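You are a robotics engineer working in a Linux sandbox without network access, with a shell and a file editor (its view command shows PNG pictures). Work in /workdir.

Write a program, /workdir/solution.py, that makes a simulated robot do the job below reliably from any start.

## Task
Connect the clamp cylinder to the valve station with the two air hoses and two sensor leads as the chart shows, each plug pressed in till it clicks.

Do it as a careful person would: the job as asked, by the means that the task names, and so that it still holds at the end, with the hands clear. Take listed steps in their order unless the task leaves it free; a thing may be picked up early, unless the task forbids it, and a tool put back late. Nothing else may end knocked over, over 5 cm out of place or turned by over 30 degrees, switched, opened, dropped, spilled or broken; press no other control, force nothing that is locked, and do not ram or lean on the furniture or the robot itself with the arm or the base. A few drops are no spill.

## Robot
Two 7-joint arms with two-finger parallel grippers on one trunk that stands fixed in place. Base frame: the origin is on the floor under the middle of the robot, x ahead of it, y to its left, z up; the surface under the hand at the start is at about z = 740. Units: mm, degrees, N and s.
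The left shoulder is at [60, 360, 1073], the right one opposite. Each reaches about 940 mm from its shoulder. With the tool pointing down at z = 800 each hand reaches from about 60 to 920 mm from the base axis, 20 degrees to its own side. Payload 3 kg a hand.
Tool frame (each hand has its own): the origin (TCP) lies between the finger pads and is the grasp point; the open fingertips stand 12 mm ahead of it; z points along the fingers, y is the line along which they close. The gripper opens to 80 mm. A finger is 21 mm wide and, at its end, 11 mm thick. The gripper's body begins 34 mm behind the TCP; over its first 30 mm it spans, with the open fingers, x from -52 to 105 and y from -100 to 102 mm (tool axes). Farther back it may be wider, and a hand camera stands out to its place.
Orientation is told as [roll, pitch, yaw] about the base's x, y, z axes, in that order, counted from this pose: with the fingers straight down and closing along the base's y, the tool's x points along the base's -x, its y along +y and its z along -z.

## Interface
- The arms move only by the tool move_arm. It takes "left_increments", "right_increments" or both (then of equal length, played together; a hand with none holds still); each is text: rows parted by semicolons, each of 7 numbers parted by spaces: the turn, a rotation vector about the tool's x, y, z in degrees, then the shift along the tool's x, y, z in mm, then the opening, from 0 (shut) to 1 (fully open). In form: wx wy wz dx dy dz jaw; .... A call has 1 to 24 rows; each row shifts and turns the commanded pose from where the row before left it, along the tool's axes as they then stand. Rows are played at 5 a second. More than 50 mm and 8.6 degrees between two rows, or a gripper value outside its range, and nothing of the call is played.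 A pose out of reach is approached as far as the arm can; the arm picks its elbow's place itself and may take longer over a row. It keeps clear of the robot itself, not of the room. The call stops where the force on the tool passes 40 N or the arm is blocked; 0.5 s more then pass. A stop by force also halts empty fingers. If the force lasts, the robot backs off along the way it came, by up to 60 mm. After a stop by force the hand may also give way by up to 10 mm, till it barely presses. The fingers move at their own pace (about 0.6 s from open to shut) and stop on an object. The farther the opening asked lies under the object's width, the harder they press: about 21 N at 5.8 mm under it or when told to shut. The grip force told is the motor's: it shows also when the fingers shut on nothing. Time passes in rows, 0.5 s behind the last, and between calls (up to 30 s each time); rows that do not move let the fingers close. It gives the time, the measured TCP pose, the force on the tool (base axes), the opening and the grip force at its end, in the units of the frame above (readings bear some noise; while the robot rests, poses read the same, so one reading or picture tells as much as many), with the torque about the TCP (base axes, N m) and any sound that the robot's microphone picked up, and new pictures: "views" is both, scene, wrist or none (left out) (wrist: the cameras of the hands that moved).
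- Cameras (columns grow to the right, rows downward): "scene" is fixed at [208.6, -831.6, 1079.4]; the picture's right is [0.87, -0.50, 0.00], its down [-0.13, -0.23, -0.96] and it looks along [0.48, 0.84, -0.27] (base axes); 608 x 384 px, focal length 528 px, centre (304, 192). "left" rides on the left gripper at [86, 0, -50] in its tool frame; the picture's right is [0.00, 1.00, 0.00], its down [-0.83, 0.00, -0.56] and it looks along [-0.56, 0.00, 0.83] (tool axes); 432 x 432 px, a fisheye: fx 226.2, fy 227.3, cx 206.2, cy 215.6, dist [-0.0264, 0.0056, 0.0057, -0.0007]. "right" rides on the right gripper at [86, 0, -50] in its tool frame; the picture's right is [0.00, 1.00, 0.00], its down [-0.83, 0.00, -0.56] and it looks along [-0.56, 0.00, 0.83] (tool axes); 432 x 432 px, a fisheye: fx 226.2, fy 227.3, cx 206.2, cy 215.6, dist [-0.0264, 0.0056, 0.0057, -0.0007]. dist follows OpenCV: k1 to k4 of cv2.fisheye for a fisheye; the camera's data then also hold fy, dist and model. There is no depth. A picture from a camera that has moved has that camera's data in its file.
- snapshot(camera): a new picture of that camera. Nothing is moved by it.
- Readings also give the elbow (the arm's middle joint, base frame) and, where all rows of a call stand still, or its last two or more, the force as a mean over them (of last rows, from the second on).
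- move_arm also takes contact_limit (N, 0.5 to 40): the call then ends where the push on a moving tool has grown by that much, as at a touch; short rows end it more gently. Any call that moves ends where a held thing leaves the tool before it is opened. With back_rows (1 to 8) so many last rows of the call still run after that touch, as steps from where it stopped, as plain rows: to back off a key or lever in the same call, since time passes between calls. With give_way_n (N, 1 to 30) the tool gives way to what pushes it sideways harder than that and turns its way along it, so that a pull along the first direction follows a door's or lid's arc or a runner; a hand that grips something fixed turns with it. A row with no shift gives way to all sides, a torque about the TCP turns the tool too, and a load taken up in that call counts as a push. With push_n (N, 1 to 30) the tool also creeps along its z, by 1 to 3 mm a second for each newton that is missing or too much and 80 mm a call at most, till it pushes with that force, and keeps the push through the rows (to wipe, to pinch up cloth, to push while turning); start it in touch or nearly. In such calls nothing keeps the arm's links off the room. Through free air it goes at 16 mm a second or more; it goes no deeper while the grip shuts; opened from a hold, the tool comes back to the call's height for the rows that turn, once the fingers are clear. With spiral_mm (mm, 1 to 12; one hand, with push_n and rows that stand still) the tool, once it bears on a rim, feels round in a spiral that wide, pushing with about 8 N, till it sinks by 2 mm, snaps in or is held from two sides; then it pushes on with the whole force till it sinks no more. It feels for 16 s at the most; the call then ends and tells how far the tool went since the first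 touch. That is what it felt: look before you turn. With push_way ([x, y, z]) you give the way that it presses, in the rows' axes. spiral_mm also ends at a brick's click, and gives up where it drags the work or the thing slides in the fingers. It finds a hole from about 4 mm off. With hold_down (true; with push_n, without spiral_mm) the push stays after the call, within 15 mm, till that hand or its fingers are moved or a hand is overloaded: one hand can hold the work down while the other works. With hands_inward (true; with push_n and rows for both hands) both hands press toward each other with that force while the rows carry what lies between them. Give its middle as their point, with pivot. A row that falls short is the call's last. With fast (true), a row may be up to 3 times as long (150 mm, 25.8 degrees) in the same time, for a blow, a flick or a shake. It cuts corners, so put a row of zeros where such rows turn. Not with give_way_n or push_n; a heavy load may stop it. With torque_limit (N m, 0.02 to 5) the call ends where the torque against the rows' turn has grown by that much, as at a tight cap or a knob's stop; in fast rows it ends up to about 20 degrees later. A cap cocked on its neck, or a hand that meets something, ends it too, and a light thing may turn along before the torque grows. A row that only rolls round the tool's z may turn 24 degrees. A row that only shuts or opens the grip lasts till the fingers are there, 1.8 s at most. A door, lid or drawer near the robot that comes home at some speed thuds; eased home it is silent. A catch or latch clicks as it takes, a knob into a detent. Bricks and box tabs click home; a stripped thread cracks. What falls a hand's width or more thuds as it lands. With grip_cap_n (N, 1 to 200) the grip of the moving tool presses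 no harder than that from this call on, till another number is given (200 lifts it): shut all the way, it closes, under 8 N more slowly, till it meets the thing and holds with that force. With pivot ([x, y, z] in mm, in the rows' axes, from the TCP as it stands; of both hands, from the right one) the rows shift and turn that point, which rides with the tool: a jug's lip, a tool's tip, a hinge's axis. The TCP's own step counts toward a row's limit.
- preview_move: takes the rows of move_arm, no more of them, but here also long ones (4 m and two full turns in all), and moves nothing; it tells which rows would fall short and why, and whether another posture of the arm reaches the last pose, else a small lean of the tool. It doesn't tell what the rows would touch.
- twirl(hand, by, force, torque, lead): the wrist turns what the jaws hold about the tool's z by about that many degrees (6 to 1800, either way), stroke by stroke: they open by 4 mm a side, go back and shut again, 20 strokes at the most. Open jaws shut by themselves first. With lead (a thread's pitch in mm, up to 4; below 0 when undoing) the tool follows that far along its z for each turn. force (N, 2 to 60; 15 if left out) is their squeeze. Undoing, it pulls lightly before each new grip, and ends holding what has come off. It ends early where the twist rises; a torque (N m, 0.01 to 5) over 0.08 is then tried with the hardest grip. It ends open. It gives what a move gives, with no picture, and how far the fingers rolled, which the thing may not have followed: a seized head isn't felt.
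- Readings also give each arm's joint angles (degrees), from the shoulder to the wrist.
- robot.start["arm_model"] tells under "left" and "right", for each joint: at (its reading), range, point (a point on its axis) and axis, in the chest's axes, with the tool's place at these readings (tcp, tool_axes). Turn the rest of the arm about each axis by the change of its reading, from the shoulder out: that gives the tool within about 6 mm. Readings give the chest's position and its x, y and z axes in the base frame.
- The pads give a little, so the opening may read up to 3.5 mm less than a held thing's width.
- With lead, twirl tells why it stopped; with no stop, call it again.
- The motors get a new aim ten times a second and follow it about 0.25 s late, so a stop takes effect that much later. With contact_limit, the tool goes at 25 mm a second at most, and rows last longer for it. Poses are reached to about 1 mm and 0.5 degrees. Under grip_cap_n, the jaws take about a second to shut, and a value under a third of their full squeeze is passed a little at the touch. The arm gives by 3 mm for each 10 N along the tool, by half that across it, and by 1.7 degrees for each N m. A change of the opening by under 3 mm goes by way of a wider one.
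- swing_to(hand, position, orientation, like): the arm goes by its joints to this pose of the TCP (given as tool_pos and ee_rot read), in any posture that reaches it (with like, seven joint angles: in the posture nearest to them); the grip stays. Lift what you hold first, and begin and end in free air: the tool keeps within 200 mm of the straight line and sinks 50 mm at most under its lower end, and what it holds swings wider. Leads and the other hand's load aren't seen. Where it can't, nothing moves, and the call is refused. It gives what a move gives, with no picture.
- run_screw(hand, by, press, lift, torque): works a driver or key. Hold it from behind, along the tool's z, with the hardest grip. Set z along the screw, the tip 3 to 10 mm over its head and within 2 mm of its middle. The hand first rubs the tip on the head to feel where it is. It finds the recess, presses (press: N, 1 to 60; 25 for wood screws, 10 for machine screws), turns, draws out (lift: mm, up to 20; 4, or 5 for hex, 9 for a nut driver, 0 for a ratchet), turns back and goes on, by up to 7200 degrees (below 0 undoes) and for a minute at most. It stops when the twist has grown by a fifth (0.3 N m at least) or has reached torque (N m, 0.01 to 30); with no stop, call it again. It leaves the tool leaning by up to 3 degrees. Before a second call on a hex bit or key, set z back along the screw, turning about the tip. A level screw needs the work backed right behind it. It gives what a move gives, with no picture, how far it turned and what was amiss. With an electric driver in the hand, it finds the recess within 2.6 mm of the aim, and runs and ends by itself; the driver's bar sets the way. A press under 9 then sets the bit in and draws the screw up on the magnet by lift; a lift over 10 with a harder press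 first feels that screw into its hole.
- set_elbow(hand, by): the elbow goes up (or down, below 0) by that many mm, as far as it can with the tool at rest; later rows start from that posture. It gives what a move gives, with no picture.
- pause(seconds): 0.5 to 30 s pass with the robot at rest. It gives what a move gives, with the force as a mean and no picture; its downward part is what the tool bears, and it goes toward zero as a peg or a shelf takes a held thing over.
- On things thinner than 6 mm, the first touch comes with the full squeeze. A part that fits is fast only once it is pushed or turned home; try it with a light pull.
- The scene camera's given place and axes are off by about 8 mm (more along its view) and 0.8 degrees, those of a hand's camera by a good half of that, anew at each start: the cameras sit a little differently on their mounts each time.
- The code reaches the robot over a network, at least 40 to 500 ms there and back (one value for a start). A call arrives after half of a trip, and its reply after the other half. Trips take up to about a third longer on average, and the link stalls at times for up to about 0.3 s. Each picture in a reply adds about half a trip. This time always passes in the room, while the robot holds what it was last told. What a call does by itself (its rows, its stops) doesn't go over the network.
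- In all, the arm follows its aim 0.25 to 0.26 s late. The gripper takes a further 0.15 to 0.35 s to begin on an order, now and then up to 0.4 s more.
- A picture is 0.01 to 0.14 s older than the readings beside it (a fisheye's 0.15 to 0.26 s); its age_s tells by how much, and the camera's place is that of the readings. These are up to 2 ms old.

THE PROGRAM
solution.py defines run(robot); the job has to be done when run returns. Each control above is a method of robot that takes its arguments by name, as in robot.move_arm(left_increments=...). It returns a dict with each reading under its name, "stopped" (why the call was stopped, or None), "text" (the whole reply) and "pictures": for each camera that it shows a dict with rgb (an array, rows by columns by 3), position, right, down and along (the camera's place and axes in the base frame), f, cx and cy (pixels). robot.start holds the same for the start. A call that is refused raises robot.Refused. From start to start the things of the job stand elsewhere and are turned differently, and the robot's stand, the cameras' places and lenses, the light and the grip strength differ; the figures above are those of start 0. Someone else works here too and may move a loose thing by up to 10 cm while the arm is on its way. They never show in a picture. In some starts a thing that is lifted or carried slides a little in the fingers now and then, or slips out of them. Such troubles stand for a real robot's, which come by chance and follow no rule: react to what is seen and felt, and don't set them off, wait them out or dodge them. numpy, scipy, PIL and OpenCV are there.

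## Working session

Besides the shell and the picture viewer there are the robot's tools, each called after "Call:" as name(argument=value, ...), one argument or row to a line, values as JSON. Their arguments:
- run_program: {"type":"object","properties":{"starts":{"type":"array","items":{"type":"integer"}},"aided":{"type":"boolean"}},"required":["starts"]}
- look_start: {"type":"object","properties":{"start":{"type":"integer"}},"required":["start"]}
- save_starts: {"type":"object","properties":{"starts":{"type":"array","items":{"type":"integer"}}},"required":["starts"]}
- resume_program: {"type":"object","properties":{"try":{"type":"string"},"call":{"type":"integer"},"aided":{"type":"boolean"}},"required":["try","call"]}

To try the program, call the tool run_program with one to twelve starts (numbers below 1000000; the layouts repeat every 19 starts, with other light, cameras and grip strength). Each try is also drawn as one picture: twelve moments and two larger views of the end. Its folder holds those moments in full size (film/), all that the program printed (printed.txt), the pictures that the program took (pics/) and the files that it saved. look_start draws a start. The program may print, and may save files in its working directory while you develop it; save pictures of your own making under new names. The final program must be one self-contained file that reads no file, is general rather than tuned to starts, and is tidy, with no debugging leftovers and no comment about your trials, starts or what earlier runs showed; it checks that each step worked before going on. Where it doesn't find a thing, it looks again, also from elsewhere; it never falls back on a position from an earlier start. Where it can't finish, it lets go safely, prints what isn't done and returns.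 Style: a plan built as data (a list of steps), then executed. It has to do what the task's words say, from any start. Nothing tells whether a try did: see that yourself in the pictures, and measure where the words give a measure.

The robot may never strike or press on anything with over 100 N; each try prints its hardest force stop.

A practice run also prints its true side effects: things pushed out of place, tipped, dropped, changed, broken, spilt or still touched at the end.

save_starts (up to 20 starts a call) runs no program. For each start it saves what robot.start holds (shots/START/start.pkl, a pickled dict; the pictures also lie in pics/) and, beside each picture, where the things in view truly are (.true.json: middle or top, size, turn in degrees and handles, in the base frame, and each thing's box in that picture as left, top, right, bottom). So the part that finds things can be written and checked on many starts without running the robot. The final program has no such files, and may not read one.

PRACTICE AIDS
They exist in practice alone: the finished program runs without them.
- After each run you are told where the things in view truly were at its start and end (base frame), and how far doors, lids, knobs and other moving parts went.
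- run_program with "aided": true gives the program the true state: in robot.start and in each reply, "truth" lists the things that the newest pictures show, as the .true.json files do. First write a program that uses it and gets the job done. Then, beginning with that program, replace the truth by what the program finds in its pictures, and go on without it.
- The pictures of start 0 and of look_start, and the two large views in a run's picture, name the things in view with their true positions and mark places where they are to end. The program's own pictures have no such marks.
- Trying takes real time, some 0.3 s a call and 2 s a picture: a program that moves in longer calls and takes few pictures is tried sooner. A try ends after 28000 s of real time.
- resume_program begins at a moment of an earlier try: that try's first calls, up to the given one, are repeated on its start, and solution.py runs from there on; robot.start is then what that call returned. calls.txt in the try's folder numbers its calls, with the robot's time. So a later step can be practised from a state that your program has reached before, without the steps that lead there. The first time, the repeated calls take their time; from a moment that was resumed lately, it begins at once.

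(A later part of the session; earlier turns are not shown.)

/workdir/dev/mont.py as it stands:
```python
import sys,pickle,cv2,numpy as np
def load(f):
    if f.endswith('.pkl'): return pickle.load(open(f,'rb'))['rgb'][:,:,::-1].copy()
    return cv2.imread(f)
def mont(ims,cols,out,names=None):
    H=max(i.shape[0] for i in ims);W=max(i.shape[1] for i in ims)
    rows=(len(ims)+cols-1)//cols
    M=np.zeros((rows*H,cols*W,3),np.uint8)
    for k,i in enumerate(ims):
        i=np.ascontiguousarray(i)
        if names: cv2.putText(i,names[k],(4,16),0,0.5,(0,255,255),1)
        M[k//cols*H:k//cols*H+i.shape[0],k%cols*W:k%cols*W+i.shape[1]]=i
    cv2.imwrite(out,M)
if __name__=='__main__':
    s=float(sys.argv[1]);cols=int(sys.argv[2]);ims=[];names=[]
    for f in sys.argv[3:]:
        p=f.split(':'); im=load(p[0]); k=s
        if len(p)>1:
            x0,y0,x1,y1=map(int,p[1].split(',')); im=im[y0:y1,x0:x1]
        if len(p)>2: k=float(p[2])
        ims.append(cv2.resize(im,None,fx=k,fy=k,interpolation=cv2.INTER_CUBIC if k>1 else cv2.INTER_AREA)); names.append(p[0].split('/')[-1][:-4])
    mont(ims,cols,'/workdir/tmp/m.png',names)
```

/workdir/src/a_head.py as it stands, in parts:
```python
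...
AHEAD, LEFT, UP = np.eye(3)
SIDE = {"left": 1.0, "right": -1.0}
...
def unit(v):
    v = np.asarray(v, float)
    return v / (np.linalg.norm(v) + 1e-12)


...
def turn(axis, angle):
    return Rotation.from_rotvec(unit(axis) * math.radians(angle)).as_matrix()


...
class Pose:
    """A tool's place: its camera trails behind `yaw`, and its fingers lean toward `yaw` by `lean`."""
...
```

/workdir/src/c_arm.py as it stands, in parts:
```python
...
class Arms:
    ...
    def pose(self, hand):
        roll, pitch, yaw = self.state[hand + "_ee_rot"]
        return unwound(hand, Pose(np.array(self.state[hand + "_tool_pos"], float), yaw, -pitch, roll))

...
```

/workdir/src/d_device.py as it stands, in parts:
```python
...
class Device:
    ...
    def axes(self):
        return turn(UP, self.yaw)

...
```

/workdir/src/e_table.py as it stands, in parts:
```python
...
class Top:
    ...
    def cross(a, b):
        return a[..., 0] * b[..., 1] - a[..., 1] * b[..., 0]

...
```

```bash
cd /workdir && cat src/d_device.py src/e_table.py src/f_chart.py; cat dev/tail.py dev/off.py dev/lg.sh dev/sub.py dev/r1.py
```

```text
# ---------------------------------------------------------------- valve station and cylinder

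SOCKET_HEIGHT = 50.0
PITCH = 50.0
SOCKETS = {"left": ("A", "B", "X1", "X2"), "right": ("P1", "S1", "S2", "P2")}
AIR = ("A", "B", "P1", "P2")


class Device:
    """The valve station or the cylinder: a row of four upright sockets."""

    def __init__(self, names, centre, yaw=0.0):
        self.names, self.centre, self.yaw = names, np.array(centre, float), yaw

    def socket(self, name):
        return self.centre + heading(self.yaw + 90) * PITCH * (1.5 - self.names.index(name))

    def axes(self):
        return turn(UP, self.yaw)

    def boxes(self, margin=0.0, seated=()):
        """What stands above the base plate, about the middle of the row."""
        boxes = [((-20, -90, -SOCKET_HEIGHT), (20, 90, -12)), ((-10, -85, -12), (10, 85, 0))]
        if self.names == SOCKETS["left"]:
            boxes.append(((20, 12, -SOCKET_HEIGHT), (43, 88, -3)))
        else:
            boxes.append(((-14, -143, -SOCKET_HEIGHT + 6), (14, -90, -14)))
        for name in set(seated) & set(self.names):
            y = PITCH * (1.5 - self.names.index(name))
            boxes.append(((-7, y - 7, 0), (7, y + 7, 38)))
        return [(np.array(low) - margin, np.array(high) + margin) for low, high in boxes]

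    def arches(self, margin, seated):
        """The wall that the connected lines form above the row, out to the farthest seated plug."""
        ys = [PITCH * (1.5 - k) for k, name in enumerate(self.names) if name in seated]
        if not ys:
            return []
        ys.append(-150 if self.names == SOCKETS["left"] else 150)
        return [(np.array([-8, min(ys) - 7, 0]) - margin, np.array([8, max(ys) + 7, 165]) + margin)]

    def on_plate(self, points, margin=0.0):
        q = (points - self.centre) @ self.axes()
        return (abs(q[..., 0] + 1.5) < 43 + margin) & (abs(q[..., 1]) < 105 + margin)


def find_device(views, names):
    """A device's rough place, from the two teal rings of its air sockets, or None."""
    grid = Grid((730, -50, TABLE + SOCKET_HEIGHT), (220, 520), 1.5)
    points, teal = grid.points(), np.zeros(grid.shape, np.float32)
    for view in views:
        rgb = view.sample(points) + np.float32(2)
        ratio = rgb / mat_colour(rgb, view.shows(points))
        miss = np.linalg.norm(np.diff(np.log(ratio), axis=-1) - (0.39, 0.27), axis=-1)
        teal = np.maximum(teal, ramp(miss, 0.2, 0.1) * (ratio[..., 1] > 0.4))
    teal = cv2.GaussianBlur(teal.astype(np.float32), (0, 0), 3.5)
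    best, found = 0.15, None
    for yaw in sorted(range(-12, 13, 3), key=abs):
        offsets = [Device(names, np.zeros(3), yaw).socket(name)[:2] / grid.step for name in names if name in AIR]
        score = np.minimum(*(np.roll(teal, -offset.round().astype(int), (0, 1)) for offset in offsets))
        if score.max() > 1.1 * best:
            best, found = score.max(), Device(names, grid.point(np.unravel_index(score.argmax(), score.shape)), yaw)
    return found


def find_hole(view, guess, air, reach):
    """The pixel of a socket's hole within `reach` mm of `guess`, or None."""
    grid = Grid(guess, (reach + 8, reach + 8), 0.25)
    patch = view.sample(grid.points()).astype(np.float32)
    r = np.hypot(*(np.indices((57, 57)) - 28)) * grid.step
    if air:
        image, model = patch[..., 2] - patch[..., 0], 1.0 * (r > 3.6)
    else:
        image, model = patch.mean(-1), 1.0 * (r > 4.0) + 0.8 * (abs(r - 4.6) < 0.5)
    model = cv2.GaussianBlur(model.astype(np.float32), (0, 0), 2.5)
    score = cv2.matchTemplate(image, model, cv2.TM_CCOEFF_NORMED, mask=(r < 7).astype(np.float32))
    score = np.nan_to_num(score, posinf=0.0, neginf=0.0)
    i, j = np.unravel_index(score.argmax(), score.shape)
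    if score[i, j] < 0.8 or not (0 < i < score.shape[0] - 1 and 0 < j < score.shape[1] - 1):
        return None
    cell = [k + 28 + 0.5 * (a - c) / (a - 2 * b + c - 1e-9)
            for k, (a, b, c) in ((i, score[i - 1:i + 2, j]), (j, score[i, j - 1:j + 2]))]
    return view.pixel(grid.point(cell))


def calibrate(pictures, device):
    """The device's place and the camera's mount error, fitted to close pictures of the sockets, or None."""
    spread = np.array([0.009] * 3 + [7.0] * 3 + [30.0, 30.0, 1.0, 5.0])
    prior = np.array([0.0] * 6 + [*device.centre, device.yaw])
    x = prior

    def errors(x, seen):
        views = [View(p, x[:6]) for p in pictures]
        model = Device(device.names, x[6:9], x[9])
        return np.array([views[i].pixel(model.socket(name)) - pixel for i, name, pixel in seen]).reshape(-1, 2)

    for reach in (14, 4):
        model, seen = Device(device.names, x[6:9], x[9]), []
        for i, picture in enumerate(pictures):
            view = View(picture, x[:6])
            for name in device.names:
                if unit(view.centre - model.socket(name))[2] > 0.55:
                    pixel = find_hole(view, model.socket(name), name in AIR, reach)
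                    if pixel is not None:
                        seen.append((i, name, pixel))
        fit = least_squares(lambda x: np.concatenate([errors(x, seen).ravel() / 0.3, (x - prior) / spread]),
                            x, x_scale=spread, loss="soft_l1")
        x = fit.x
    misses = np.linalg.norm(errors(x, seen), axis=1)
    doubt = np.sqrt(np.diag(np.linalg.inv(fit.jac.T @ fit.jac)))
    good = (misses < 1.0).sum() >= 7 and np.median(misses) < 0.7 and doubt[6:8].max() < 0.6
    return (Device(device.names, x[6:9], x[9]), x[:6]) if good else None


# ---------------------------------------------------------------- lines on the table

RADIUS = 7.0
# Each colour divided by the mat's colour, channel by channel.
TINTS = {"red": (1.3, 0.27, 0.31), "blue": (0.27, 0.48, 1.17), "yellow": (1.46, 1.0, 0.28)}
VIVID = {"red": (0.22, 0.65), "blue": (0.15, 0.45), "yellow": (0.17, 0.5)}
COLOURS = (*TINTS, "black")


def blur(image, sigma):
    """Gaussian blur, done on a coarser raster where it is wide."""
    k = max(1, int(sigma / 3))
    if k == 1:
        return cv2.GaussianBlur(image, (0, 0), sigma)
    small = cv2.resize(image, (image.shape[1] // k, image.shape[0] // k), interpolation=cv2.INTER_AREA)
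    return cv2.resize(cv2.GaussianBlur(small, (0, 0), sigma / k), image.shape[1::-1])


def disc(radius):
    return cv2.getStructuringElement(cv2.MORPH_ELLIPSE, (2 * int(radius) + 1,) * 2)


def ramp(x, low, high):
    return np.clip((x - low) / (high - low), 0.0, 1.0)


def largest_hull(mask):
    """The convex hull of the largest patch of a mask."""
    count, labels, stats, _ = cv2.connectedComponentsWithStats(mask)
    hull = np.zeros(mask.shape, np.uint8)
    if count > 1:
        largest = labels == 1 + stats[1:, cv2.CC_STAT_AREA].argmax()
        cv2.fillConvexPoly(hull, cv2.convexHull(cv2.findNonZero(largest.astype(np.uint8))), 1)
    return hull > 0


def greenness(rgb):
    return 2 * rgb[..., 1] / (rgb[..., 0] + rgb[..., 2])


def mat_colour(rgb, seen):
    """The colour of the pale green mat, the greenest of the pale things in view."""
    pale = rgb[seen & (rgb.min(-1) > np.maximum(25, 0.6 * rgb.max(-1)))]
    if len(pale) < 100:
        raise Trouble("the table is not in view")
    green = greenness(pale)
    return np.median(pale[abs(green - np.percentile(green, 80)) < 0.04], axis=0)


def colour_layers(ratio):
    """How much each spot looks like each line's colour, from 0 to 1."""
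    light = ratio.mean(-1)
    chroma = (ratio - light[..., None]) / (light[..., None] + 0.15)
    strength = np.linalg.norm(chroma, axis=-1) + 1e-6
    ways = {name: unit(np.array(tint) - np.mean(tint)).astype(np.float32) for name, tint in TINTS.items()}
    match = {name: chroma @ way / strength for name, way in ways.items()}
    best = np.max(list(match.values()), axis=0)
    layers = {name: ramp(strength, *VIVID[name]) * ramp(m, 0.75, 0.9) * ramp(m - best, -0.04, 0.0)
              for name, m in match.items()}
    layers["black"] = ramp(ratio.max(-1), 0.78, 0.45) * ramp(strength, 0.42, 0.27)
    return layers


@dataclass(eq=False)
class Plug:
    """A plug that lies on the table, its pin toward `yaw`."""

    colour: str
    centre: np.ndarray
    yaw: float
    score: float = 0.0


def against_mat(view, grid, seen, plate):
    """The picture on the grid, divided by the colour of the mat nearby, and where that mat is bare."""
    rgb = view.sample(grid.points()).astype(np.float32) + 2
    mat = mat_colour(rgb, seen)
    ratio = rgb / mat
    light = ratio.mean(-1)
    bare = seen & ~plate & (np.linalg.norm(ratio / light[..., None] - 1, axis=-1) < 0.085) & (light > 0.33)
    bare &= greenness(blur(ratio, 2.0 / grid.step)) > 0.96
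    for _ in range(2):
        weight = bare.astype(np.float32)
        total, count = 1e-5 * mat, 1e-5
        for share, width in ((1.0, 9.0), (0.03, 40.0)):
            total = total + share * blur(rgb * weight[..., None], width / grid.step)
            count = count + share * blur(weight, width / grid.step)[..., None]
        ratio = rgb / (total / count)
        bare &= abs(ratio.mean(-1) - 1) < 0.2
    return ratio, bare


class Top:
    """Pictures laid out on the table: where each colour, and anything but bare mat, is seen."""

    def __init__(self, views, grid, bench):
        self.grid = grid
        points = grid.points()
        plate = bench.on_plate(points, 1.0)
        nearest = np.full(grid.shape, np.inf)
        ratio, bare = np.ones((*grid.shape, 3), np.float32), np.zeros(grid.shape, bool)
        for view in views:
            seen = view.shows(points)
            for device in bench.devices.values():
                seen &= ~view.blocked(points, device.centre, device.axes(), device.boxes(2.5, bench.seated))
            far = np.linalg.norm(points - view.centre, axis=-1)
            better = seen & (far < nearest)
            own_ratio, own_bare = against_mat(view, grid, seen, plate)
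            ratio[better], bare[better], nearest[better] = own_ratio[better], own_bare[better], far[better]
        self.seen = self.outline(bare) & np.isfinite(nearest)
        layers = colour_layers(ratio)
        gloss = disc(2.5 / grid.step)
        layers["black"] = cv2.morphologyEx(layers["black"], cv2.MORPH_CLOSE, gloss) * (1 - sum(layers[c] for c in TINTS))
        self.layers = {name: (np.maximum(layer, 0) * self.seen).astype(np.float32) for name, layer in layers.items()}
        light = ratio.mean(-1)
        foreign = (np.linalg.norm(ratio / light[..., None] - 1, axis=-1) > 0.2) | ((light > 1.15) & (greenness(ratio) < 0.95))
        self.clutter = (((sum(self.layers.values()) > 0.45) | (foreign & ~plate)) & self.seen).astype(np.float32)
        self.ratio = ratio  #dev

    def outline(self, bare):
        """The table top: the hull of the largest stretch of mat, lines across it bridged."""
        def square(size):
            return np.ones((int(size / self.grid.step),) * 2, np.uint8)

        solid = cv2.morphologyEx(bare.astype(np.uint8), cv2.MORPH_OPEN, square(6))
        return largest_hull(cv2.morphologyEx(solid, cv2.MORPH_CLOSE, square(36), borderValue=0))

    def read(self, image, points):
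        cells = self.grid.cell(points).astype(np.float32)
        flat = cells.reshape(-1, cells.shape[-2], 2) if cells.ndim > 1 else cells.reshape(1, 1, 2)
        values = cv2.remap(image.astype(np.float32, copy=False), flat[..., 1], flat[..., 0], cv2.INTER_LINEAR)
        return values.reshape(cells.shape[:-1])

    def plug_score(self, colour, centres, yaws):
        """How well plugs at these places, pins toward `yaws`, fit the picture."""
        a = np.radians(yaws)
        along = np.stack([np.cos(a), np.sin(a), 0 * a], -1)[:, None]
        across = np.stack([-np.sin(a), np.cos(a), 0 * a], -1)[:, None]

        def mean(us, vs):
            u, v = (k.reshape(1, -1, 1) for k in np.meshgrid(us, vs))
            return self.read(self.layers[colour], centres[:, None] + u * along + v * across).mean(1)

        body = mean(np.linspace(-12.5, 12.5, 11), np.linspace(-6, 6, 7))
        flanks = mean(np.linspace(-12, 12, 7), (-10, -8, 8, 10))
        front = mean((14.5, 16.5, 19, 23, 27), np.linspace(-6, 6, 5))
        shoulders = mean((-14.5, -16.5, -19), (-6.5, -5.5, 5.5, 6.5))
        line = np.max([mean(np.linspace(-22, -34, 5), (v - 1, v, v + 1)) for v in (-3, 0, 3)], axis=0)
        return body - 0.5 * flanks - 0.6 * front - 0.3 * shoulders + 0.25 * np.minimum(line, 0.6)

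    def plugs(self, colour, least=0.55):
        """The plugs of one colour that lie in view, best first."""
        step = self.grid.step
        blobs = cv2.GaussianBlur(self.layers[colour], (0, 0), 4.5 / step) * (blur(self.layers[colour], 16 / step) < 0.45)
        size = 2 * int(6 / step) + 1
        peaks = np.argwhere((blobs == cv2.dilate(blobs, np.ones((size, size), np.uint8))) & (blobs > 0.42))
        found = []
        for cell in sorted(peaks, key=lambda c: -blobs[tuple(c)])[:25]:
            centre, yaw = self.grid.point(cell), 0.0
            for shift, swing, turns in ((3.0, 10.0, 18), (1.0, 4.0, 3), (0.35, 1.5, 3)):
                moves = np.mgrid[-3:4, -3:4, -turns:turns + 1].reshape(3, -1).T
                centres = centre + np.pad(moves[:, :2] * shift, ((0, 0), (0, 1)))
                scores = self.plug_score(colour, centres, yaw + moves[:, 2] * swing)
                k = scores.argmax()
                centre, yaw = centres[k], wrap(yaw + moves[k, 2] * swing)
                if scores[k] < least - 0.2:
                    break
            if scores[k] >= least:
                found.append(Plug(colour, centre, yaw, float(scores[k])))
        return distinct(found)

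    def follow(self, plug):
        """Points along the plug's line, every 5 mm from its boot on, carried across short gaps."""
        point, yaw = plug.centre - heading(plug.yaw) * 20, plug.yaw + 180
        swings, path, lost = np.arange(-24.0, 25.0, 3.0), [point], 0
        while len(path) < 130 and lost < 16:
            ways = np.array([heading(yaw + s) for s in swings])[:, None]
            ahead = point + ways * np.array([5.0, 10.0, 15.0, 20.0])[:, None]
            values = np.mean([self.read(self.layers[plug.colour], ahead + v * np.cross(UP, ways)) for v in (-1.2, 0, 1.2)], axis=0)
            k = (values.mean(1) - 0.0003 * swings ** 2).argmax()
            point, yaw = ahead[k, 0], yaw + 0.7 * swings[k]
            lost = 0 if values[k, 0] > 0.3 else lost + 1
            path.append(point)
        return np.array(path[:len(path) - lost])

    def line_offset(self, colour, point, yaw):
        """How far to the side of a point a line really runs."""
        v = np.arange(-14.0, 14.1, 0.5)
        strip = point + v[:, None, None] * heading(yaw + 90) + np.arange(-6.0, 6.1)[:, None] * heading(yaw)
        profile = np.convolve(self.read(self.layers[colour], strip).mean(1), np.hanning(13) / 6, "same")
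        if profile.max() < 0.4:
            raise Trouble(f"the {colour} line is no longer where it was")
        return v[profile.argmax()] * heading(yaw + 90)

    def breadth(self, colour, path):
        """How many millimetres wide a line shows at each point of a path along it."""
        across = np.array([np.cross(UP, unit(way)) for way in np.gradient(path, axis=0)])
        strips = path[:, None] + across[:, None] * np.arange(-7.0, 7.1, 0.5)[:, None]
        return self.read(self.layers[colour], strips).sum(1) * 0.5

    def unbroken(self, colour, path, spot):
        """The share of a line's breadth that shows where it is most covered near a spot."""
        near = path[np.linalg.norm(path - spot, axis=1) < 55]
        near = np.concatenate([np.linspace(a, b, 5, endpoint=False) for a, b in zip(near, near[1:])])
        breadth = self.breadth(colour, near)
        return float(breadth[np.linalg.norm(near - spot, axis=1) < 20].min() / (np.percentile(breadth, 60) + 0.1))

    def area(self, image, point, yaw, inner, outer, length):
        """Square millimetres of `image` on two strips, right and left of a point on a line."""
        v = np.arange(inner, outer + 0.1, 1.0)
        u, v = (k[..., None] for k in np.meshgrid(np.arange(-length, length + 0.1, 1.0), np.concatenate([v, -v])))
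        return float(self.read(image, point + u * heading(yaw) + v * heading(yaw + 90)).sum())

    def crowding(self, colour, point, yaw, radius, opening):
        """Square millimetres of other things that the fingers would land on or pinch, taking hold there."""
        crowding = self.area(self.clutter, point, yaw, radius + 3.5, opening / 2 + 12, 10)
        return crowding + sum(self.area(self.layers[c], point, yaw, 0.5, radius + 3, 10) for c in TINTS if c != colour)

    def clutter_without(self, plug):
        """Where there would be no room, with this plug and its line taken away."""
        clutter = self.clutter.copy()
        for points, width in ((self.follow(plug), 12), (plug.centre + np.outer((-15, 20), heading(plug.yaw)), 20)):
            cells = self.grid.cell(points)[:, ::-1].round().astype(np.int32)
            cv2.polylines(clutter, [cells], False, 0.0, round(width / self.grid.step))
        return np.maximum(clutter, ~self.seen)


def distinct(plugs):
    kept = []
    for plug in sorted(plugs, key=lambda p: -p.score):
        if all(distance(plug.centre, other.centre) > 22 for other in kept):
            kept.append(plug)
    return kept


def crossings(first, second):
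    """The spots where one path passes from one side of the other to its other side."""
    p, q = first[:-1, None, :2], second[None, :-1, :2]
    d, e = np.diff(first, axis=0)[:, None, :2], np.diff(second, axis=0)[None, :, :2]

    def cross(a, b):
        return a[..., 0] * b[..., 1] - a[..., 1] * b[..., 0]

    s, t = (cross(q - p, way) / (cross(d, e) + 1e-9) for way in (e, d))
    return [first[i] + s[i, j] * (first[i + 1] - first[i]) for i, j in np.argwhere((abs(s - 0.5) <= 0.5) & (abs(t - 0.5) <= 0.5))]


# ---------------------------------------------------------------- chart

# How much of the paper's red, green and blue each ink takes away.
INKS = {"red": (0.35, 0.75, 0.75), "blue": (0.8, 0.65, 0.3), "yellow": (0.2, 0.25, 0.7), "black": (0.75, 0.75, 0.75)}


def read_wiring(view, middle):
    """{colour: {hand: socket}} from the chart that leans back behind `middle`, or None.

    Just under the terminals, a line across the chart meets the eight wires in the order of the sockets.
    """
    slope = turn(LEFT, 30) @ UP
    down, across = (k[..., None] for k in np.mgrid[-260:260:1.0, -400:400:1.0])
    rgb = view.sample(at_height(middle + 170 * AHEAD, TABLE + 130) - down * slope - across * LEFT) + np.float32(2)
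    paper = cv2.morphologyEx(cv2.blur(rgb, (3, 3)), cv2.MORPH_CLOSE, np.ones((1, 17), np.uint8))
    ink = 1 - rgb / paper
    inked = (ink.max(-1) > 0.25) & (paper.min(-1) > 0.6 * np.percentile(rgb.min(-1), 92))
    upright = cv2.morphologyEx(inked.astype(np.uint8), cv2.MORPH_OPEN, np.ones((9, 3), np.uint8))
    colours = (cv2.blur(ink, (9, 5)) @ np.array([unit(INKS[c]) for c in COLOURS]).T).argmax(-1)
    columns, votes = np.arange(rgb.shape[1]), []
    for tilt, row in itertools.product(np.linspace(-0.15, 0.15, 7), range(60, rgb.shape[0] - 60)):
        rows = np.round(row + tilt * (columns - columns.mean())).astype(int)
        edges = np.flatnonzero(np.diff(upright[rows, columns], prepend=0, append=0))
        met = tuple(COLOURS[colours[rows[k], k]] for k in (edges[::2] + edges[1::2]) // 2)
        if sorted(met[:4]) == sorted(met[4:]) == sorted(COLOURS):
            votes.append(met)
    met = max(set(votes), key=votes.count, default=None)
    if votes.count(met) < max(8, 0.8 * len(votes)):
        return None
    wiring = {c: {"left": SOCKETS["left"][met[:4].index(c)], "right": SOCKETS["right"][met[4:].index(c)]} for c in COLOURS}
    return wiring if all((ends["left"] in AIR) == (ends["right"] in AIR) for ends in wiring.values()) else None


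def log(*a):
    with open('log.txt', 'a') as f:
        print(*[np.round(x, 1).tolist() if isinstance(x, (np.ndarray, float)) else x for x in a], file=f)
_n = [0]
def dump(top, name, plugs=()):
    raw = (np.clip(top.ratio[:, :, ::-1] * 150, 0, 255) * (0.4 + 0.6 * top.seen[..., None])).astype(np.uint8).copy()
    for p in plugs:
        a = heading(p.yaw); b = heading(p.yaw + 90)
        q = np.array([p.centre + u * a + v * b for u, v in ((15.5, 9), (27, 0), (15.5, -9), (-15.5, -9), (-15.5, 9))])
        cv2.polylines(raw, [np.round(top.grid.cell(q)[:, ::-1] * 16).astype(np.int32)], True, (255, 0, 255), 1, cv2.LINE_AA, 4)
    _n[0] += 1
    cv2.imwrite('top_%02d_%s.png' % (_n[0], name), raw[::-1, ::-1])
def spy(job, hand, tag):
    job.arms.look(hand)
    r = job.arms.robot.snapshot(camera=hand) if 'truth' in job.arms.robot.start else {}
    pose = job.arms.pose(hand); g = job.grips[hand]
    T = r.get('truth') or []
    T = T['things'] if isinstance(T, dict) else T
    T = sorted((t for t in T if 'plug' in t['name']), key=lambda t: distance(t['centre'], pose.at))
    if T: log('spy', hand, tag, 'true', pose.axes.T @ (np.array(T[0]['centre']) - pose.at), 'tilt', T[0].get('tilt'), 'model', g.offset, 'w', job.arms.width(hand))
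import glob, json, os, re, sys, pickle
sys.path.insert(0, '/workdir/dev')
from mont import mont
for f in sorted(glob.glob('/workdir/src/*.py')):
    exec(compile(open(f).read(), f, 'exec'))
def pic(f):
    d = json.load(open(f[:-4] + '.json')); d['rgb'] = cv2.imread(f)[:, :, ::-1].copy(); return d
def pics(run, hand=''):
    return [f for f in sorted(glob.glob(f'/workdir/runs/{run}/pics/*{hand}.png')) if '000_' not in f and 'scene' not in f]
np.set_printoptions(precision=1,suppress=True,linewidth=200)
def truth(st):
    T=json.load(open(f'/workdir/shots/{st%19}/pics/000_scene.true.json'))['things']
    T=[t for t in T if 'plug' in t['name']]
    return {c:[np.array(t['centre']) for t in T[2*i:2*i+2]] for i,c in enumerate(COLOURS)}
def vis(top,plugs=(),paths=(),marks=()):
    raw=(np.clip(top.ratio[:,:,::-1]*150,0,255)*(0.4+0.6*top.seen[...,None])).astype(np.uint8).copy()
    P=lambda q:[np.round(top.grid.cell(np.array(q))[:,::-1]*16).astype(np.int32)]
    for p in plugs:
        a=heading(p.yaw);b=heading(p.yaw+90)
        cv2.polylines(raw,P([p.centre+u*a+v*b for u,v in ((13.5,7),(25,0),(13.5,-7),(-13.5,-7),(-13.5,7))]),True,(255,0,255),1,cv2.LINE_AA,4)
    for q in paths: cv2.polylines(raw,P(q),False,(255,255,255),1,cv2.LINE_AA,4)
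    for m in marks: cv2.circle(raw,tuple(int(k) for k in top.grid.cell(m)[::-1]),12,(0,255,0),1)
    return raw[::-1,::-1]
def log(*a): pass
def rebuild(run):
    P={h:pics(run,h) for h in SIDE}; V=[View(pic(P[h][0])) for h in SIDE]; B=Bench(); fx={}
    for h in SIDE: B.devices[h],fx[h]=calibrate([pic(f) for f in P[h][1:5]],find_device(V,SOCKETS[h]))
    return B,fx
def near_pics(run,hand,xy,z=(815,830),r=45):
    out=[]
    for f in pics(run,hand):
        v=View(pic(f))
        if distance(v.tcp[:2],xy)<r and z[0]<v.tcp[2]<z[1]: out.append(f)
    return out
#!/bin/bash
# lg.sh run_dir : compact log
sed -E 's/array\(//g; s/([0-9]\.[0-9])[0-9]+/\1/g; s/ +/ /g; s/; the commanded pose.*//; s/, 747\.0? ?//g; s/ ?:? it sank and bears.*//' /workdir/runs/$1/log.txt | cut -c1-${W:-140}
def sub(path, pairs):
    path='/workdir/src/'+path; s=open(path).read()
    for a,b in pairs:
        if isinstance(a,tuple):
            i=s.index(a[0]); j=s.index(a[1],i) if a[1] else len(s); s=s[:i]+b+s[j:]
        else:
            assert a in s,a; s=s.replace(a,b,1)
    open(path,'w').write(s)

def run(robot):
    a = Arms(robot)
    for h in SIDE: print(h, a.pose(h), a.state[h + '_joint angles'], a.state[h + '_elbow'])
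    print(robot.start['text'][:300])
    print([j['range'] for j in robot.start['arm_model']['left']['joints']] if 'arm_model' in robot.start else '')
```

```bash
cd /workdir && ls runs/009_start21 runs/009_start21/* | head -80; cat runs/009_start21/calls.txt | tail -30 | cut -c1-200; cat runs/010_start21/printed.txt | cut -c1-600; cat runs/011_start20/printed.txt | cut -c1-600
```

```text
runs/009_start21/calls.txt
runs/009_start21/film.png
runs/009_start21/log.txt
runs/009_start21/printed.txt
runs/009_start21/solution.py
runs/009_start21/top_01_sort.png
runs/009_start21/top_02_blue.png
runs/009_start21/top_03_blue.png
runs/009_start21/top_04_red.png
runs/009_start21/top_05_red.png

runs/009_start21:
calls.txt
film
film.png
log.txt
pics
printed.txt
solution.py
top_01_sort.png
top_02_blue.png
top_03_blue.png
top_04_red.png
top_05_red.png

runs/009_start21/film:
00_0s.png
01_18s.png
02_45s.png
03_61s.png
04_85s.png
05_119s.png
06_142s.png
07_182s.png
08_214s.png
09_261s.png
10_329s.png
11_370s.png

runs/009_start21/pics:
000_left.json
000_left.png
000_right.json
000_right.png
000_scene.json
000_scene.png
003_left.json
003_left.png
004_right.json
004_right.png
009_left.json
009_left.png
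014_left.json
014_left.png
018_left.json
018_left.png
022_left.json
022_left.png
027_right.json
027_right.png
031_right.json
031_right.png
035_right.json
035_right.png
039_right.json
039_right.png
044_right.json
044_right.png
048_left.json
048_left.png
049_right.json
049_right.png
053_left.json
053_left.png
054_right.json
054_right.png
058_right.json
058_right.png
072_left.json
072_left.png
158 335.8 s move_arm
159 338.6 s move_arm
160 339.7 s move_arm
161 340.8 s move_arm
162 341.9 s move_arm
163 342.9 s move_arm
164 344.0 s move_arm
165 345.2 s move_arm
166 346.3 s move_arm
167 347.4 s move_arm
168 348.5 s move_arm
169 349.6 s move_arm
170 350.7 s move_arm
171 351.8 s move_arm
172 352.9 s move_arm
173 354.1 s move_arm
174 355.2 s move_arm
175 356.4 s move_arm
176 357.5 s move_arm
177 358.6 s move_arm
178 359.7 s move_arm
179 360.8 s move_arm
180 361.9 s move_arm
181 363.0 s move_arm
182 364.1 s move_arm
183 365.1 s move_arm
184 366.3 s move_arm
185 367.5 s move_arm
186 368.6 s move_arm
187 369.7 s move_arm
left Pose(at=array([506.2, 176.8, 904.3]), yaw=0.30000000000001137, lean=45.1, roll=0.1) [109.6, 39.9, -71.3, 138.1, 149.8, 4.5, -94.9] [58.7, 124.9, 1296.4]
right Pose(at=array([ 584.1, -110.6,  887.8]), yaw=3.8000000000000114, lean=43.3, roll=-1.0) [83.7, 39.5, -49.0, 116.8, 145.5, -3.6, -99.0] [146.0, -128.3, 1280.8]
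time_s: 334.7
left_tool_pos: [506.2, 176.8, 904.3]
left_ee_rot: [0.1, -45.1, 0.3]
left_force: [0.3, 0.2, 0.4]
left_moment: [0.01, 0.0, 0.02]
left_width: 23.8
left_grip_force: 0.0
left_joint angles: [109.6, 39.9, -71.3, 138.1, 149.8, 4.5, -94.9]
left_elbow: [58.7, 124.9, 1296.4]
right_tool_pos: [584.
Traceback (most recent call last):
  File "solution.py", line 1218, in run
    print([j['range'] for j in robot.start['arm_model']['left']['joints']] if 'arm_model' in robot.start else '')
                               ~~~~~~~~~~~~~~~~~~~~~~~~~~~~~~~~^^^^^^^^^^
KeyError: 'joints'
left Pose(at=array([520. , 215.1, 831.1]), yaw=-100.19999999999999, lean=-0.1, roll=0.2) [56.8, 19.6, -35.8, 139.7, 26.0, 26.3, -101.2] [192.3, 245.1, 1348.4]
right Pose(at=array([ 443.6, -138. ,  898. ]), yaw=75.4, lean=-41.6, roll=-2.3) [149.6, -68.7, -94.9, 118.6, -68.4, 117.2, 9.5] [359.2, -438.0, 1181.0]
time_s: 401.5
left_tool_pos: [520.0, 215.1, 831.1]
left_ee_rot: [0.2, 0.1, -100.2]
left_force: [0.4, 0.2, 0.4]
left_moment: [0.03, 0.01, -0.03]
left_width: 13.0
left_grip_force: 24.3
left_joint angles: [56.8, 19.6, -35.8, 139.7, 26.0, 26.3, -101.2]
left_elbow: [192.3, 245.1, 1348.4]
right_tool_pos: 
Traceback (most recent call last):
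  File "solution.py", line 1218, in run
    print([j['range'] for j in robot.start['arm_model']['left']['joints']] if 'arm_model' in robot.start else '')
                               ~~~~~~~~~~~~~~~~~~~~~~~~~~~~~~~~^^^^^^^^^^
KeyError: 'joints'
```

```bash
cd /workdir && python3 -c "
import pickle, numpy as np
np.set_printoptions(precision=3,suppress=True,linewidth=200)
s=pickle.load(open('shots/0/start.pkl','rb'))
print(s.keys())
for h in ('left','right'):
    print(h)
    for k,v in s['arm_model'][h].items(): print(' ',k,v)
"; W=160 dev/lg.sh 009_start21 | tail -40; W=160 dev/lg.sh 009_start29 | tail -30
```

```text
dict_keys(['stopped', 'text', 'time_s', 'left_tool_pos', 'left_ee_rot', 'left_force', 'left_moment', 'left_width', 'left_grip_force', 'left_joint angles', 'left_elbow', 'right_tool_pos', 'right_ee_rot', 'right_force', 'right_moment', 'right_width', 'right_grip_force', 'right_joint angles', 'right_elbow', 'chest position', 'chest axes', 'pictures', 'arm_model'])
left
  at [18.29, 2.36, 5.31, 113.8, -0.24, 63.85, 23.71]
  range [[-164.0, 164.0], [-99.0, 99.0], [-164.0, 164.0], [6.0, 174.0], [-164.0, 164.0], [-33.0, 179.0], [-209.0, 119.0]]
  point [[60.0, 360.0, 0.0], [60.0, 360.0, 0.0], [72.4, 355.9, 315.7], [147.9, 322.9, 312.3], [496.9, 170.0, 217.1], [496.9, 170.0, 217.1], [577.5, 134.7, 110.1]]
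  axis [[0.0, 0.0, -1.0], [0.3138, 0.9495, 0.0], [-0.0391, 0.0129, -0.9992], [0.4003, 0.9164, -0.0038], [-0.8219, 0.3608, 0.4408], [0.402, 0.9156, 0.0], [0.0, 0.0, 1.0]]
  slides [False, False, False, False, False, False, False]
  tcp [577.5, 134.7, 10.1]
  tool_axes [[-1.0, 0.0, 0.0], [0.0, 1.0, 0.0], [0.0, 0.0, -1.0]]
right
  at [4.27, -18.16, 4.59, 143.79, 1.76, 54.33, 7.61]
  range [[-164.0, 164.0], [-99.0, 99.0], [-164.0, 164.0], [6.0, 174.0], [-164.0, 164.0], [-33.0, 179.0], [-209.0, 119.0]]
  point [[60.0, -360.0, 0.0], [60.0, -360.0, 0.0], [-38.2, -367.3, 300.3], [39.2, -354.9, 325.9], [395.7, -304.8, 168.9], [395.7, -304.8, 168.9], [483.0, -293.1, 61.9]]
  axis [[0.0, 0.0, 1.0], [-0.0744, 0.9972, 0.0], [-0.3108, -0.0232, 0.9502], [-0.1501, 0.9884, -0.025], [0.8052, 0.1075, -0.5832], [-0.1324, 0.9912, 0.0], [-0.0001, 0.0, -1.0]]
  slides [False, False, False, False, False, False, False]
  tcp [482.9, -293.1, -38.1]
  tool_axes [[-1.0, 0.0, 0.0001], [0.0, 1.0, 0.0], [-0.0001, 0.0, -1.0]]
RECOVER TROUBLE the left hand fell short of its goal
===== connect red 2 339.7
TROUBLE 340.8 the left hand fell short of its goal
RECOVER TROUBLE the left hand fell short of its goal
===== connect red 3 341.9
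TROUBLE 342.9 the left hand fell short of its goal
RECOVER TROUBLE the left hand fell short of its goal
===== connect red 4 344.0
TROUBLE 345.2 the left hand fell short of its goal
RECOVER TROUBLE the left hand fell short of its goal
===== connect black 0 346.3
TROUBLE 347.4 the left hand fell short of its goal
RECOVER TROUBLE the left hand fell short of its goal
===== connect black 1 348.5
TROUBLE 349.6 the left hand fell short of its goal
RECOVER TROUBLE the left hand fell short of its goal
===== connect black 2 350.7
TROUBLE 351.8 the left hand fell short of its goal
RECOVER TROUBLE the left hand fell short of its goal
===== connect black 3 352.9
TROUBLE 354.1 the left hand fell short of its goal
RECOVER TROUBLE the left hand fell short of its goal
===== connect black 4 355.2
TROUBLE 356.4 the left hand fell short of its goal
RECOVER TROUBLE the left hand fell short of its goal
===== connect yellow 0 357.5
TROUBLE 358.6 the left hand fell short of its goal
RECOVER TROUBLE the left hand fell short of its goal
===== connect yellow 1 359.7
TROUBLE 360.8 the left hand fell short of its goal
RECOVER TROUBLE the left hand fell short of its goal
===== connect yellow 2 361.9
TROUBLE 363.0 the left hand fell short of its goal
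RECOVER TROUBLE the left hand fell short of its goal
===== connect yellow 3 364.1
TROUBLE 365.1 the left hand fell short of its goal
RECOVER TROUBLE the left hand fell short of its goal
===== connect yellow 4 366.3
TROUBLE 367.5 the left hand fell short of its goal
RECOVER TROUBLE the left hand fell short of its goal
===== connect black 0 380.2
TROUBLE 381.2 the left hand fell short of its goal
RECOVER TROUBLE the left hand fell short of its goal
===== connect black 1 382.2
TROUBLE 383.2 the left hand fell short of its goal
RECOVER TROUBLE the left hand fell short of its goal
===== connect black 2 384.4
TROUBLE 385.4 the left hand fell short of its goal
RECOVER TROUBLE the left hand fell short of its goal
===== connect black 3 386.4
TROUBLE 387.5 the left hand fell short of its goal
RECOVER TROUBLE the left hand fell short of its goal
===== connect black 4 388.5
TROUBLE 389.5 the left hand fell short of its goal
RECOVER TROUBLE the left hand fell short of its goal
===== connect yellow 0 390.6
TROUBLE 391.6 the left hand fell short of its goal
RECOVER TROUBLE the left hand fell short of its goal
===== connect yellow 1 392.6
TROUBLE 393.6 the left hand fell short of its goal
RECOVER TROUBLE the left hand fell short of its goal
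===== connect yellow 2 394.7
TROUBLE 395.8 the left hand fell short of its goal
RECOVER TROUBLE the left hand fell short of its goal
===== connect yellow 3 396.8
TROUBLE 397.9 the left hand fell short of its goal
RECOVER TROUBLE the left hand fell short of its goal
===== connect yellow 4 399.0
TROUBLE 400.0 the left hand fell short of its goal
RECOVER TROUBLE the left hand fell short of its goal
```

```bash
cd /workdir && cat > dev/k1.py <<'EOF'
from off import *
S=pickle.load(open('/workdir/shots/0/start.pkl','rb'))
def fk(hand,q):
    m=S['arm_model'][hand]; R=np.eye(3); t=np.zeros(3); pts=[]; axs=[]
    for a,p,ax,qq in zip(m['at'],m['point'],m['axis'],q):
        p=np.array(p); pts.append(R@p+t); axs.append(R@unit(ax))
        r=turn(ax,qq-a); t=t+R@(p-r@p); R=R@r
    c=np.array([0,0,1073.])
    return R@np.array(m['tcp'])+t+c, R@np.array(m['tool_axes']).T, np.array(pts)+c, np.array(axs)
def swivel(hand,pts):
    n=unit(pts[4]-pts[0]); e=pts[3]-pts[0]; e=e-n*(e@n); up=unit(UP-n*(UP@n)); out=np.cross(up,n)*SIDE[hand]
    return math.degrees(math.atan2(e@out,e@up))
def ik(hand,pose,sw,q0):
    def err(q):
        p,R,pts,_=fk(hand,q)
        return np.concatenate([p-pose.at,5*Rotation.from_matrix(R@pose.axes.T).as_rotvec(degrees=True),[2*(swivel(hand,pts)-sw)],0.002*(q-q0)])
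    f=least_squares(err,q0); return f.x,f.cost,fk(hand,f.x)[2][3]
if __name__=='__main__':
    for h,q in (('left',[109.6, 39.9, -71.3, 138.1, 149.8, 4.5, -94.9]),('right',[83.7, 39.5, -49.0, 116.8, 145.5, -3.6, -99.0]),('right',[149.6, -68.7, -94.9, 118.6, -68.4, 117.2, 9.5])):
        p,R,pts,_=fk(h,q); print(p,pts[3],swivel(h,pts))
    for st in range(19):
        T=json.load(open(f'/workdir/shots/{st}/pics/000_scene.true.json'))['things']
        print(st,[(t['name'],np.round(t.get('centre',t.get('top')))[:2].tolist(),t.get('turn')) for t in T if 'plug' not in t['name']][:8])
    for h,ys in (('left',(150,0)),('right',(-130,-280))):
      for x in (540,665,815):
        for y in ys:
          for sw in (0,30,50,70):
            q,c,e=ik(h,Pose(np.array([x,y,815. if x>600 else 890]),0,45),sw,np.array([10.,0,5,120,0,30,0]))
            print(h,x,y,sw,q.round(),round(c,1),e.round())
EOF
cd dev && python3 k1.py | cut -c1-260
```

```text
[506.5 177.2 904.5] [  58.8  123.7 1298.4] -37.45518025450465
[ 584.1 -110.6  888. ] [ 148.5 -125.5 1282.4] -28.738216260829205
[ 443.6 -137.7  898. ] [ 357.7 -439.5 1181.3] 68.57145142322759
0 [('air hose', [644.0, -157.0], None), ('air hose', [707.0, -113.0], None), ('sensor lead', [544.0, -46.0], None), ('sensor lead', [562.0, -75.0], None)]
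1 [('air hose', [661.0, 90.0], None), ('air hose', [607.0, -50.0], None), ('sensor lead', [523.0, 45.0], None), ('sensor lead', [488.0, 33.0], None)]
2 [('air hose', [547.0, -61.0], None), ('air hose', [466.0, -44.0], None), ('sensor lead', [558.0, -77.0], None), ('sensor lead', [481.0, 33.0], None), ('connection chart', [850.0, -80.0], None)]
3 [('air hose', [655.0, 41.0], None), ('air hose', [627.0, -24.0], None), ('sensor lead', [475.0, 58.0], None), ('sensor lead', [504.0, 49.0], None), ('connection chart', [899.0, -58.0], None)]
4 [('air hose', [701.0, 27.0], None), ('air hose', [578.0, -52.0], None), ('sensor lead', [626.0, -167.0], None), ('sensor lead', [537.0, -20.0], None)]
5 [('air hose', [573.0, 31.0], None), ('air hose', [564.0, -20.0], None), ('sensor lead', [604.0, -101.0], None), ('sensor lead', [545.0, 22.0], None)]
6 [('air hose', [617.0, -99.0], None), ('air hose', [648.0, -127.0], None), ('sensor lead', [560.0, -11.0], None), ('sensor lead', [528.0, -156.0], None)]
7 [('air hose', [679.0, 41.0], None), ('air hose', [704.0, 38.0], None), ('sensor lead', [567.0, 76.0], None), ('sensor lead', [625.0, 38.0], None)]
8 [('air hose', [585.0, 75.0], None), ('air hose', [577.0, 94.0], None), ('sensor lead', [507.0, 135.0], None), ('sensor lead', [438.0, 0.0], None), ('connection chart', [872.0, 23.0], None)]
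9 [('air hose', [689.0, -163.0], None), ('air hose', [665.0, -79.0], None), ('sensor lead', [539.0, -164.0], None), ('sensor lead', [507.0, -112.0], None)]
10 [('air hose', [568.0, 17.0], None), ('air hose', [545.0, 26.0], None), ('sensor lead', [495.0, 77.0], None), ('sensor lead', [422.0, 77.0], None)]
11 [('air hose', [698.0, -173.0], None), ('air hose', [551.0, -75.0], None), ('sensor lead', [551.0, -81.0], None), ('sensor lead', [534.0, -31.0], None)]
12 [('air hose', [686.0, -15.0], None), ('air hose', [701.0, 106.0], None), ('sensor lead', [516.0, 67.0], None), ('sensor lead', [546.0, -19.0], None)]
13 [('air hose', [634.0, 66.0], None), ('air hose', [505.0, 8.0], None), ('sensor lead', [640.0, -131.0], None), ('sensor lead', [472.0, 7.0], None)]
14 [('air hose', [581.0, 10.0], None), ('air hose', [503.0, -18.0], None), ('sensor lead', [477.0, 11.0], None), ('sensor lead', [421.0, -93.0], None)]
15 [('air hose', [598.0, 24.0], None), ('air hose', [615.0, -63.0], None), ('sensor lead', [587.0, -119.0], None), ('sensor lead', [503.0, 0.0], None)]
16 [('air hose', [538.0, 84.0], None), ('air hose', [631.0, -69.0], None), ('sensor lead', [511.0, -8.0], None), ('sensor lead', [446.0, -3.0], None), ('connection chart', [945.0, -16.0], None)]
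17 [('air hose', [645.0, 64.0], None), ('air hose', [657.0, -72.0], None), ('sensor lead', [603.0, 47.0], None), ('sensor lead', [518.0, 68.0], None)]
18 [('air hose', [594.0, -79.0], None), ('air hose', [584.0, -27.0], None), ('sensor lead', [455.0, 6.0], None), ('sensor lead', [395.0, -3.0], None)]
left 540 150 0 [-140.  -22.  180.  146.   50.  -36.  -13.] 0.1 [ 210.  234. 1334.]
left 540 150 30 [-191.  -38.  233.  140.   58.  -57.  -40.] 0.2 [ 300.  338. 1293.]
left 540 150 50 [-23.  55.  67. 137.  55. -71. -53.] 0.0 [ 344.  397. 1230.]
left 540 150 70 [-29.  73.  76. 134.  49. -84. -66.] 0.1 [ 368.  438. 1147.]
left 540 0 0 [ 38.  20.  -0. 126. -97.  26. 127.] 0.1 [ 205.  247. 1343.]
left 540 0 30 [ -17.   35.   60.  127. -109.   50.  120.] 0.1 [ 288.  356. 1307.]
left 540 0 50 [ -28.   53.   74.  129. -117.   66.  114.] 0.1 [ 331.  416. 1246.]
left 540 0 70 [ -33.   72.   82.  131. -127.   80.  106.] 0.1 [ 359.  459. 1161.]
left 665 150 0 [ 30.  43.  -0. 121.  42. -32. -15.] 0.0 [ 298.  221. 1247.]
left 665 150 30 [ -1.  53.  37. 114.  53. -48. -48.] 0.0 [ 352.  314. 1213.]
left 665 150 50 [-14.  65.  55. 111.  50. -59. -63.] 0.0 [ 374.  369. 1162.]
left 665 150 70 [-22.  80.  68. 108.  44. -69. -77.] 0.1 [ 382.  406. 1097.]
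left 665 0 0 [  30.   42.   -0.  101. -100.   21.  123.] 0.1 [ 296.  223. 1252.]
left 665 0 30 [ 22.  63.  33.  84.  75. -49. -65.] 0.0 [ 334.  203. 1157.]
left 665 0 50 [ 11.  73.  52.  82.  64. -60. -72.] 0.1 [ 359.  238. 1119.]
left 665 0 70 [  4.  84.  68.  79.  52. -69. -81.] 0.1 [ 371.  260. 1073.]
left 815 150 0 [  24.   70.   -0.   48.  138.  -25. -124.] 0.1 [ 358.  229. 1103.]
left 815 150 30 [  10.   71.   31.   56.   92.  -35. -102.] 0.1 [ 370.  263. 1107.]
left 815 150 50 [   2.   78.   51.   55.   76.  -43. -105.] 0.1 [ 377.  284. 1086.]
left 815 150 70 [  -2.   87.   69.   53.   63.  -50. -111.] 0.1 [ 380.  295. 1060.]
left 815 0 0 [ 24.  62.  -0.  68. -69.  18.  86.] 0.0 [ 350.  229. 1146.]
left 815 0 30 [  26.   82.   30.   33.   99.  -38. -107.] 1046.1 [ 332.  181. 1047.]
left 815 0 50 [  22.   86.   49.   32.   81.  -43. -108.] 1046.2 [ 333.  184. 1042.]
left 815 0 70 [ -11.   86.   68.   70. -126.   53.   80.] 0.1 [ 386.  347. 1063.]
right 540 -130 0 [-137.  -24.  180.  143.   55.  -36.  -16.] 0.1 [ 208. -223. 1330.]
right 540 -130 30 [-187.  -38.  232.  137.   60.  -57.  -41.] 0.2 [ 302. -323. 1289.]
right 540 -130 50 [-19.  55.  67. 134.  57. -71. -53.] 0.0 [ 348. -380. 1226.]
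right 540 -130 70 [-25.  73.  76. 132.  50. -84. -66.] 0.1 [ 373. -419. 1144.]
right 540 -280 0 [-163.  -17.  180.  158.   18.  -41.   -2.] 0.1 [ 224. -310. 1351.]
right 540 -280 30 [-38.  34.  60. 154.  41. -53. -39.] 0.0 [ 270. -434. 1312.]
right 540 -280 50 [-48.  52.  72. 151.  45. -64. -57.] 0.1 [ 294. -507. 1247.]
right 540 -280 70 [-53.  71.  79. 148.  44. -76. -73.] 0.1 [ 307. -556. 1159.]
right 665 -130 0 [ 33.  44.   0. 118.  48. -31. -19.] 0.0 [ 295. -208. 1242.]
right 665 -130 30 [  2.  54.  37. 111.  56. -48. -49.] 0.0 [ 351. -300. 1208.]
right 665 -130 50 [-11.  66.  54. 108.  52. -59. -64.] 0.0 [ 375. -352. 1158.]
right 665 -130 70 [-19.  81.  68. 105.  45. -69. -77.] 0.1 [ 385. -388. 1095.]
right 665 -280 0 [ 12.  39.   0. 132.  15. -36.  -3.] 0.0 [ 318. -305. 1266.]
right 665 -280 30 [-20.  49.  39. 127.  36. -45. -43.] 0.0 [ 340. -409. 1234.]
right 665 -280 50 [-34.  62.  56. 124.  41. -54. -64.] 0.0 [ 348. -471. 1181.]
right 665 -280 70 [-42.  78.  69. 120.  40. -64. -81.] 0.1 [ 346. -513. 1110.]
right 815 -130 0 [  24.   77.    0.   35.  145.  -31. -131.] 0.1 [ 357. -225. 1066.]
right 815 -130 30 [  14.   76.   31.   46.  100.  -36. -111.] 0.1 [ 364. -242. 1083.]
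right 815 -130 50 [   7.   81.   50.   46.   81.  -43. -110.] 0.1 [ 370. -257. 1070.]
right 815 -130 70 [   4.   88.   69.   43.   66.  -50. -116.] 0.1 [ 371. -262. 1052.]
right 815 -280 0 [ 11.  53.   0.  98.  27. -17. -18.] 0.0 [ 356. -302. 1198.]
right 815 -280 30 [ -8.  62.  34.  83.  68. -29. -82.] 0.0 [ 374. -360. 1163.]
right 815 -280 50 [-18.  71.  53.  79.  65. -39. -96.] 0.1 [ 380. -398. 1126.]
right 815 -280 70 [ -24.   83.   70.   76.   57.  -48. -108.] 0.1 [ 381. -419. 1082.]
```

```bash
cd /workdir && for s in 20 21 22 23 24 25 26 27 28 29 30 31; do echo -n "$s: "; grep -E '^(left|right) \[' runs/009_start$s/log.txt | cut -c1-42 | tr '\n' ' '; echo; done; grep -h "near the other" runs/009*/log.txt | cut -c1-330; grep -h spy runs/009*/log.txt | awk '{print $2,$3,$5,$6,$7,$9,$11,$12,$13,$15}' | python3 -c "
import sys,re,numpy as np
A={}
for l in sys.stdin:
    w=l.split(); v=[float(x) for x in re.findall(r'-?\d+\.?\d*',l)]
    if len(v)==8: A.setdefault(w[1],[]).append(v)
np.set_printoptions(precision=1,suppress=True,linewidth=200)
for k,v in A.items():
    v=np.array(v); d=np.c_[v[:,:3]-v[:,4:7],v[:,3],v[:,7]]
    print(k,len(v)); print(np.percentile(d,[0,5,25,50,75,95,100],axis=0))
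"
```

```text
20: left [764.6, 100.3, 790.5] 0.0 [-2.0, 3.7, right [765.6, -180.1, 790.2] 0.3 [-4.9, 2. 
21: left [665.1, 100.4, 790.6] 0.1 [-1.6, 2.1, right [664.9, -180.4, 791.0] -0.4 [2.7, 0. 
22: left [714.5, 99.9, 790.3] 0.0 [-4.3, -2.7, right [715.8, -180.0, 789.4] 0.3 [-0.3, -1 
23: left [765.5, 50.1, 790.8] -0.1 [4.7, 0.7,  right [764.6, -230.7, 789.7] -0.0 [0.8, 0. 
24: left [764.7, 50.0, 790.1] -0.3 [-1.1, 1.2, right [765.5, -230.1, 789.6] -0.3 [2.5, -2 
25: left [764.6, -0.5, 790.2] -0.1 [-3.3, 2.4, right [765.4, -279.6, 789.9] -0.3 [0.1, 1. 
26: left [815.5, 150.4, 790.6] -0.3 [3.7, 0.3, right [814.6, -130.3, 790.7] -0.4 [1.6, 0. 
27: left [664.7, 149.3, 790.0] -0.0 [-4.3, 1.4 right [664.7, -129.4, 789.7] -0.3 [0.4, 0. 
28: left [764.9, -50.0, 791.8] 0.0 [4.4, 1.6,  right [764.1, -330.8, 790.5] 0.2 [-0.1, 2. 
29: left [715.5, 100.2, 789.8] -0.2 [0.1, 3.2, right [714.4, -180.4, 789.5] -0.1 [6.0, 3. 
30: left [765.3, -0.2, 790.6] 0.2 [0.3, 4.1, - right [764.3, -280.7, 789.6] 0.2 [-1.9, -3 
31: left [764.5, 150.0, 790.4] 0.4 [2.0, 6.2,  right [765.4, -129.9, 789.9] -0.1 [-3.2, 7 
TROUBLE 852.3 a move was stopped: stopped in row 20 (left hand): the arm was blocked (arm near the other arm); the commanded pose is now the measured one
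TROUBLE 194.2 a move was stopped: stopped in row 20 (left hand): the arm was blocked (arm near the other arm); the commanded pose is now the measured one
TROUBLE 350.2 a move was stopped: stopped in row 19 (left hand): the arm was blocked (arm near the other arm); the commanded pose is now the measured one
TROUBLE 261.4 a move was stopped: stopped in row 20 (left hand): the arm was blocked (arm near the other arm); the commanded pose is now the measured one
picked 116
[[-0.9 -0.7 -1.7 89.  12.5]
 [-0.6 -0.6 -0.6 89.  12.7]
 [ 0.  -0.2 -0.1 90.  12.9]
 [ 0.5 -0.1  0.4 90.  13.1]
 [ 1.   0.2  0.9 90.  13.2]
 [ 1.4  0.5  1.3 91.  13.4]
 [ 2.1  1.4  2.  92.  13.5]]
front 90
[[-4.  -0.6 -1.7  0.  12.6]
 [-1.  -0.5 -0.9  0.  12.7]
 [-0.2 -0.2 -0.2  1.  12.9]
 [ 0.6 -0.   0.3  1.  13. ]
 [ 1.1  0.3  1.   1.  13.2]
 [ 2.   0.5  1.8  4.5 13.4]
 [ 2.4  0.7  4.4 47.  13.5]]
```

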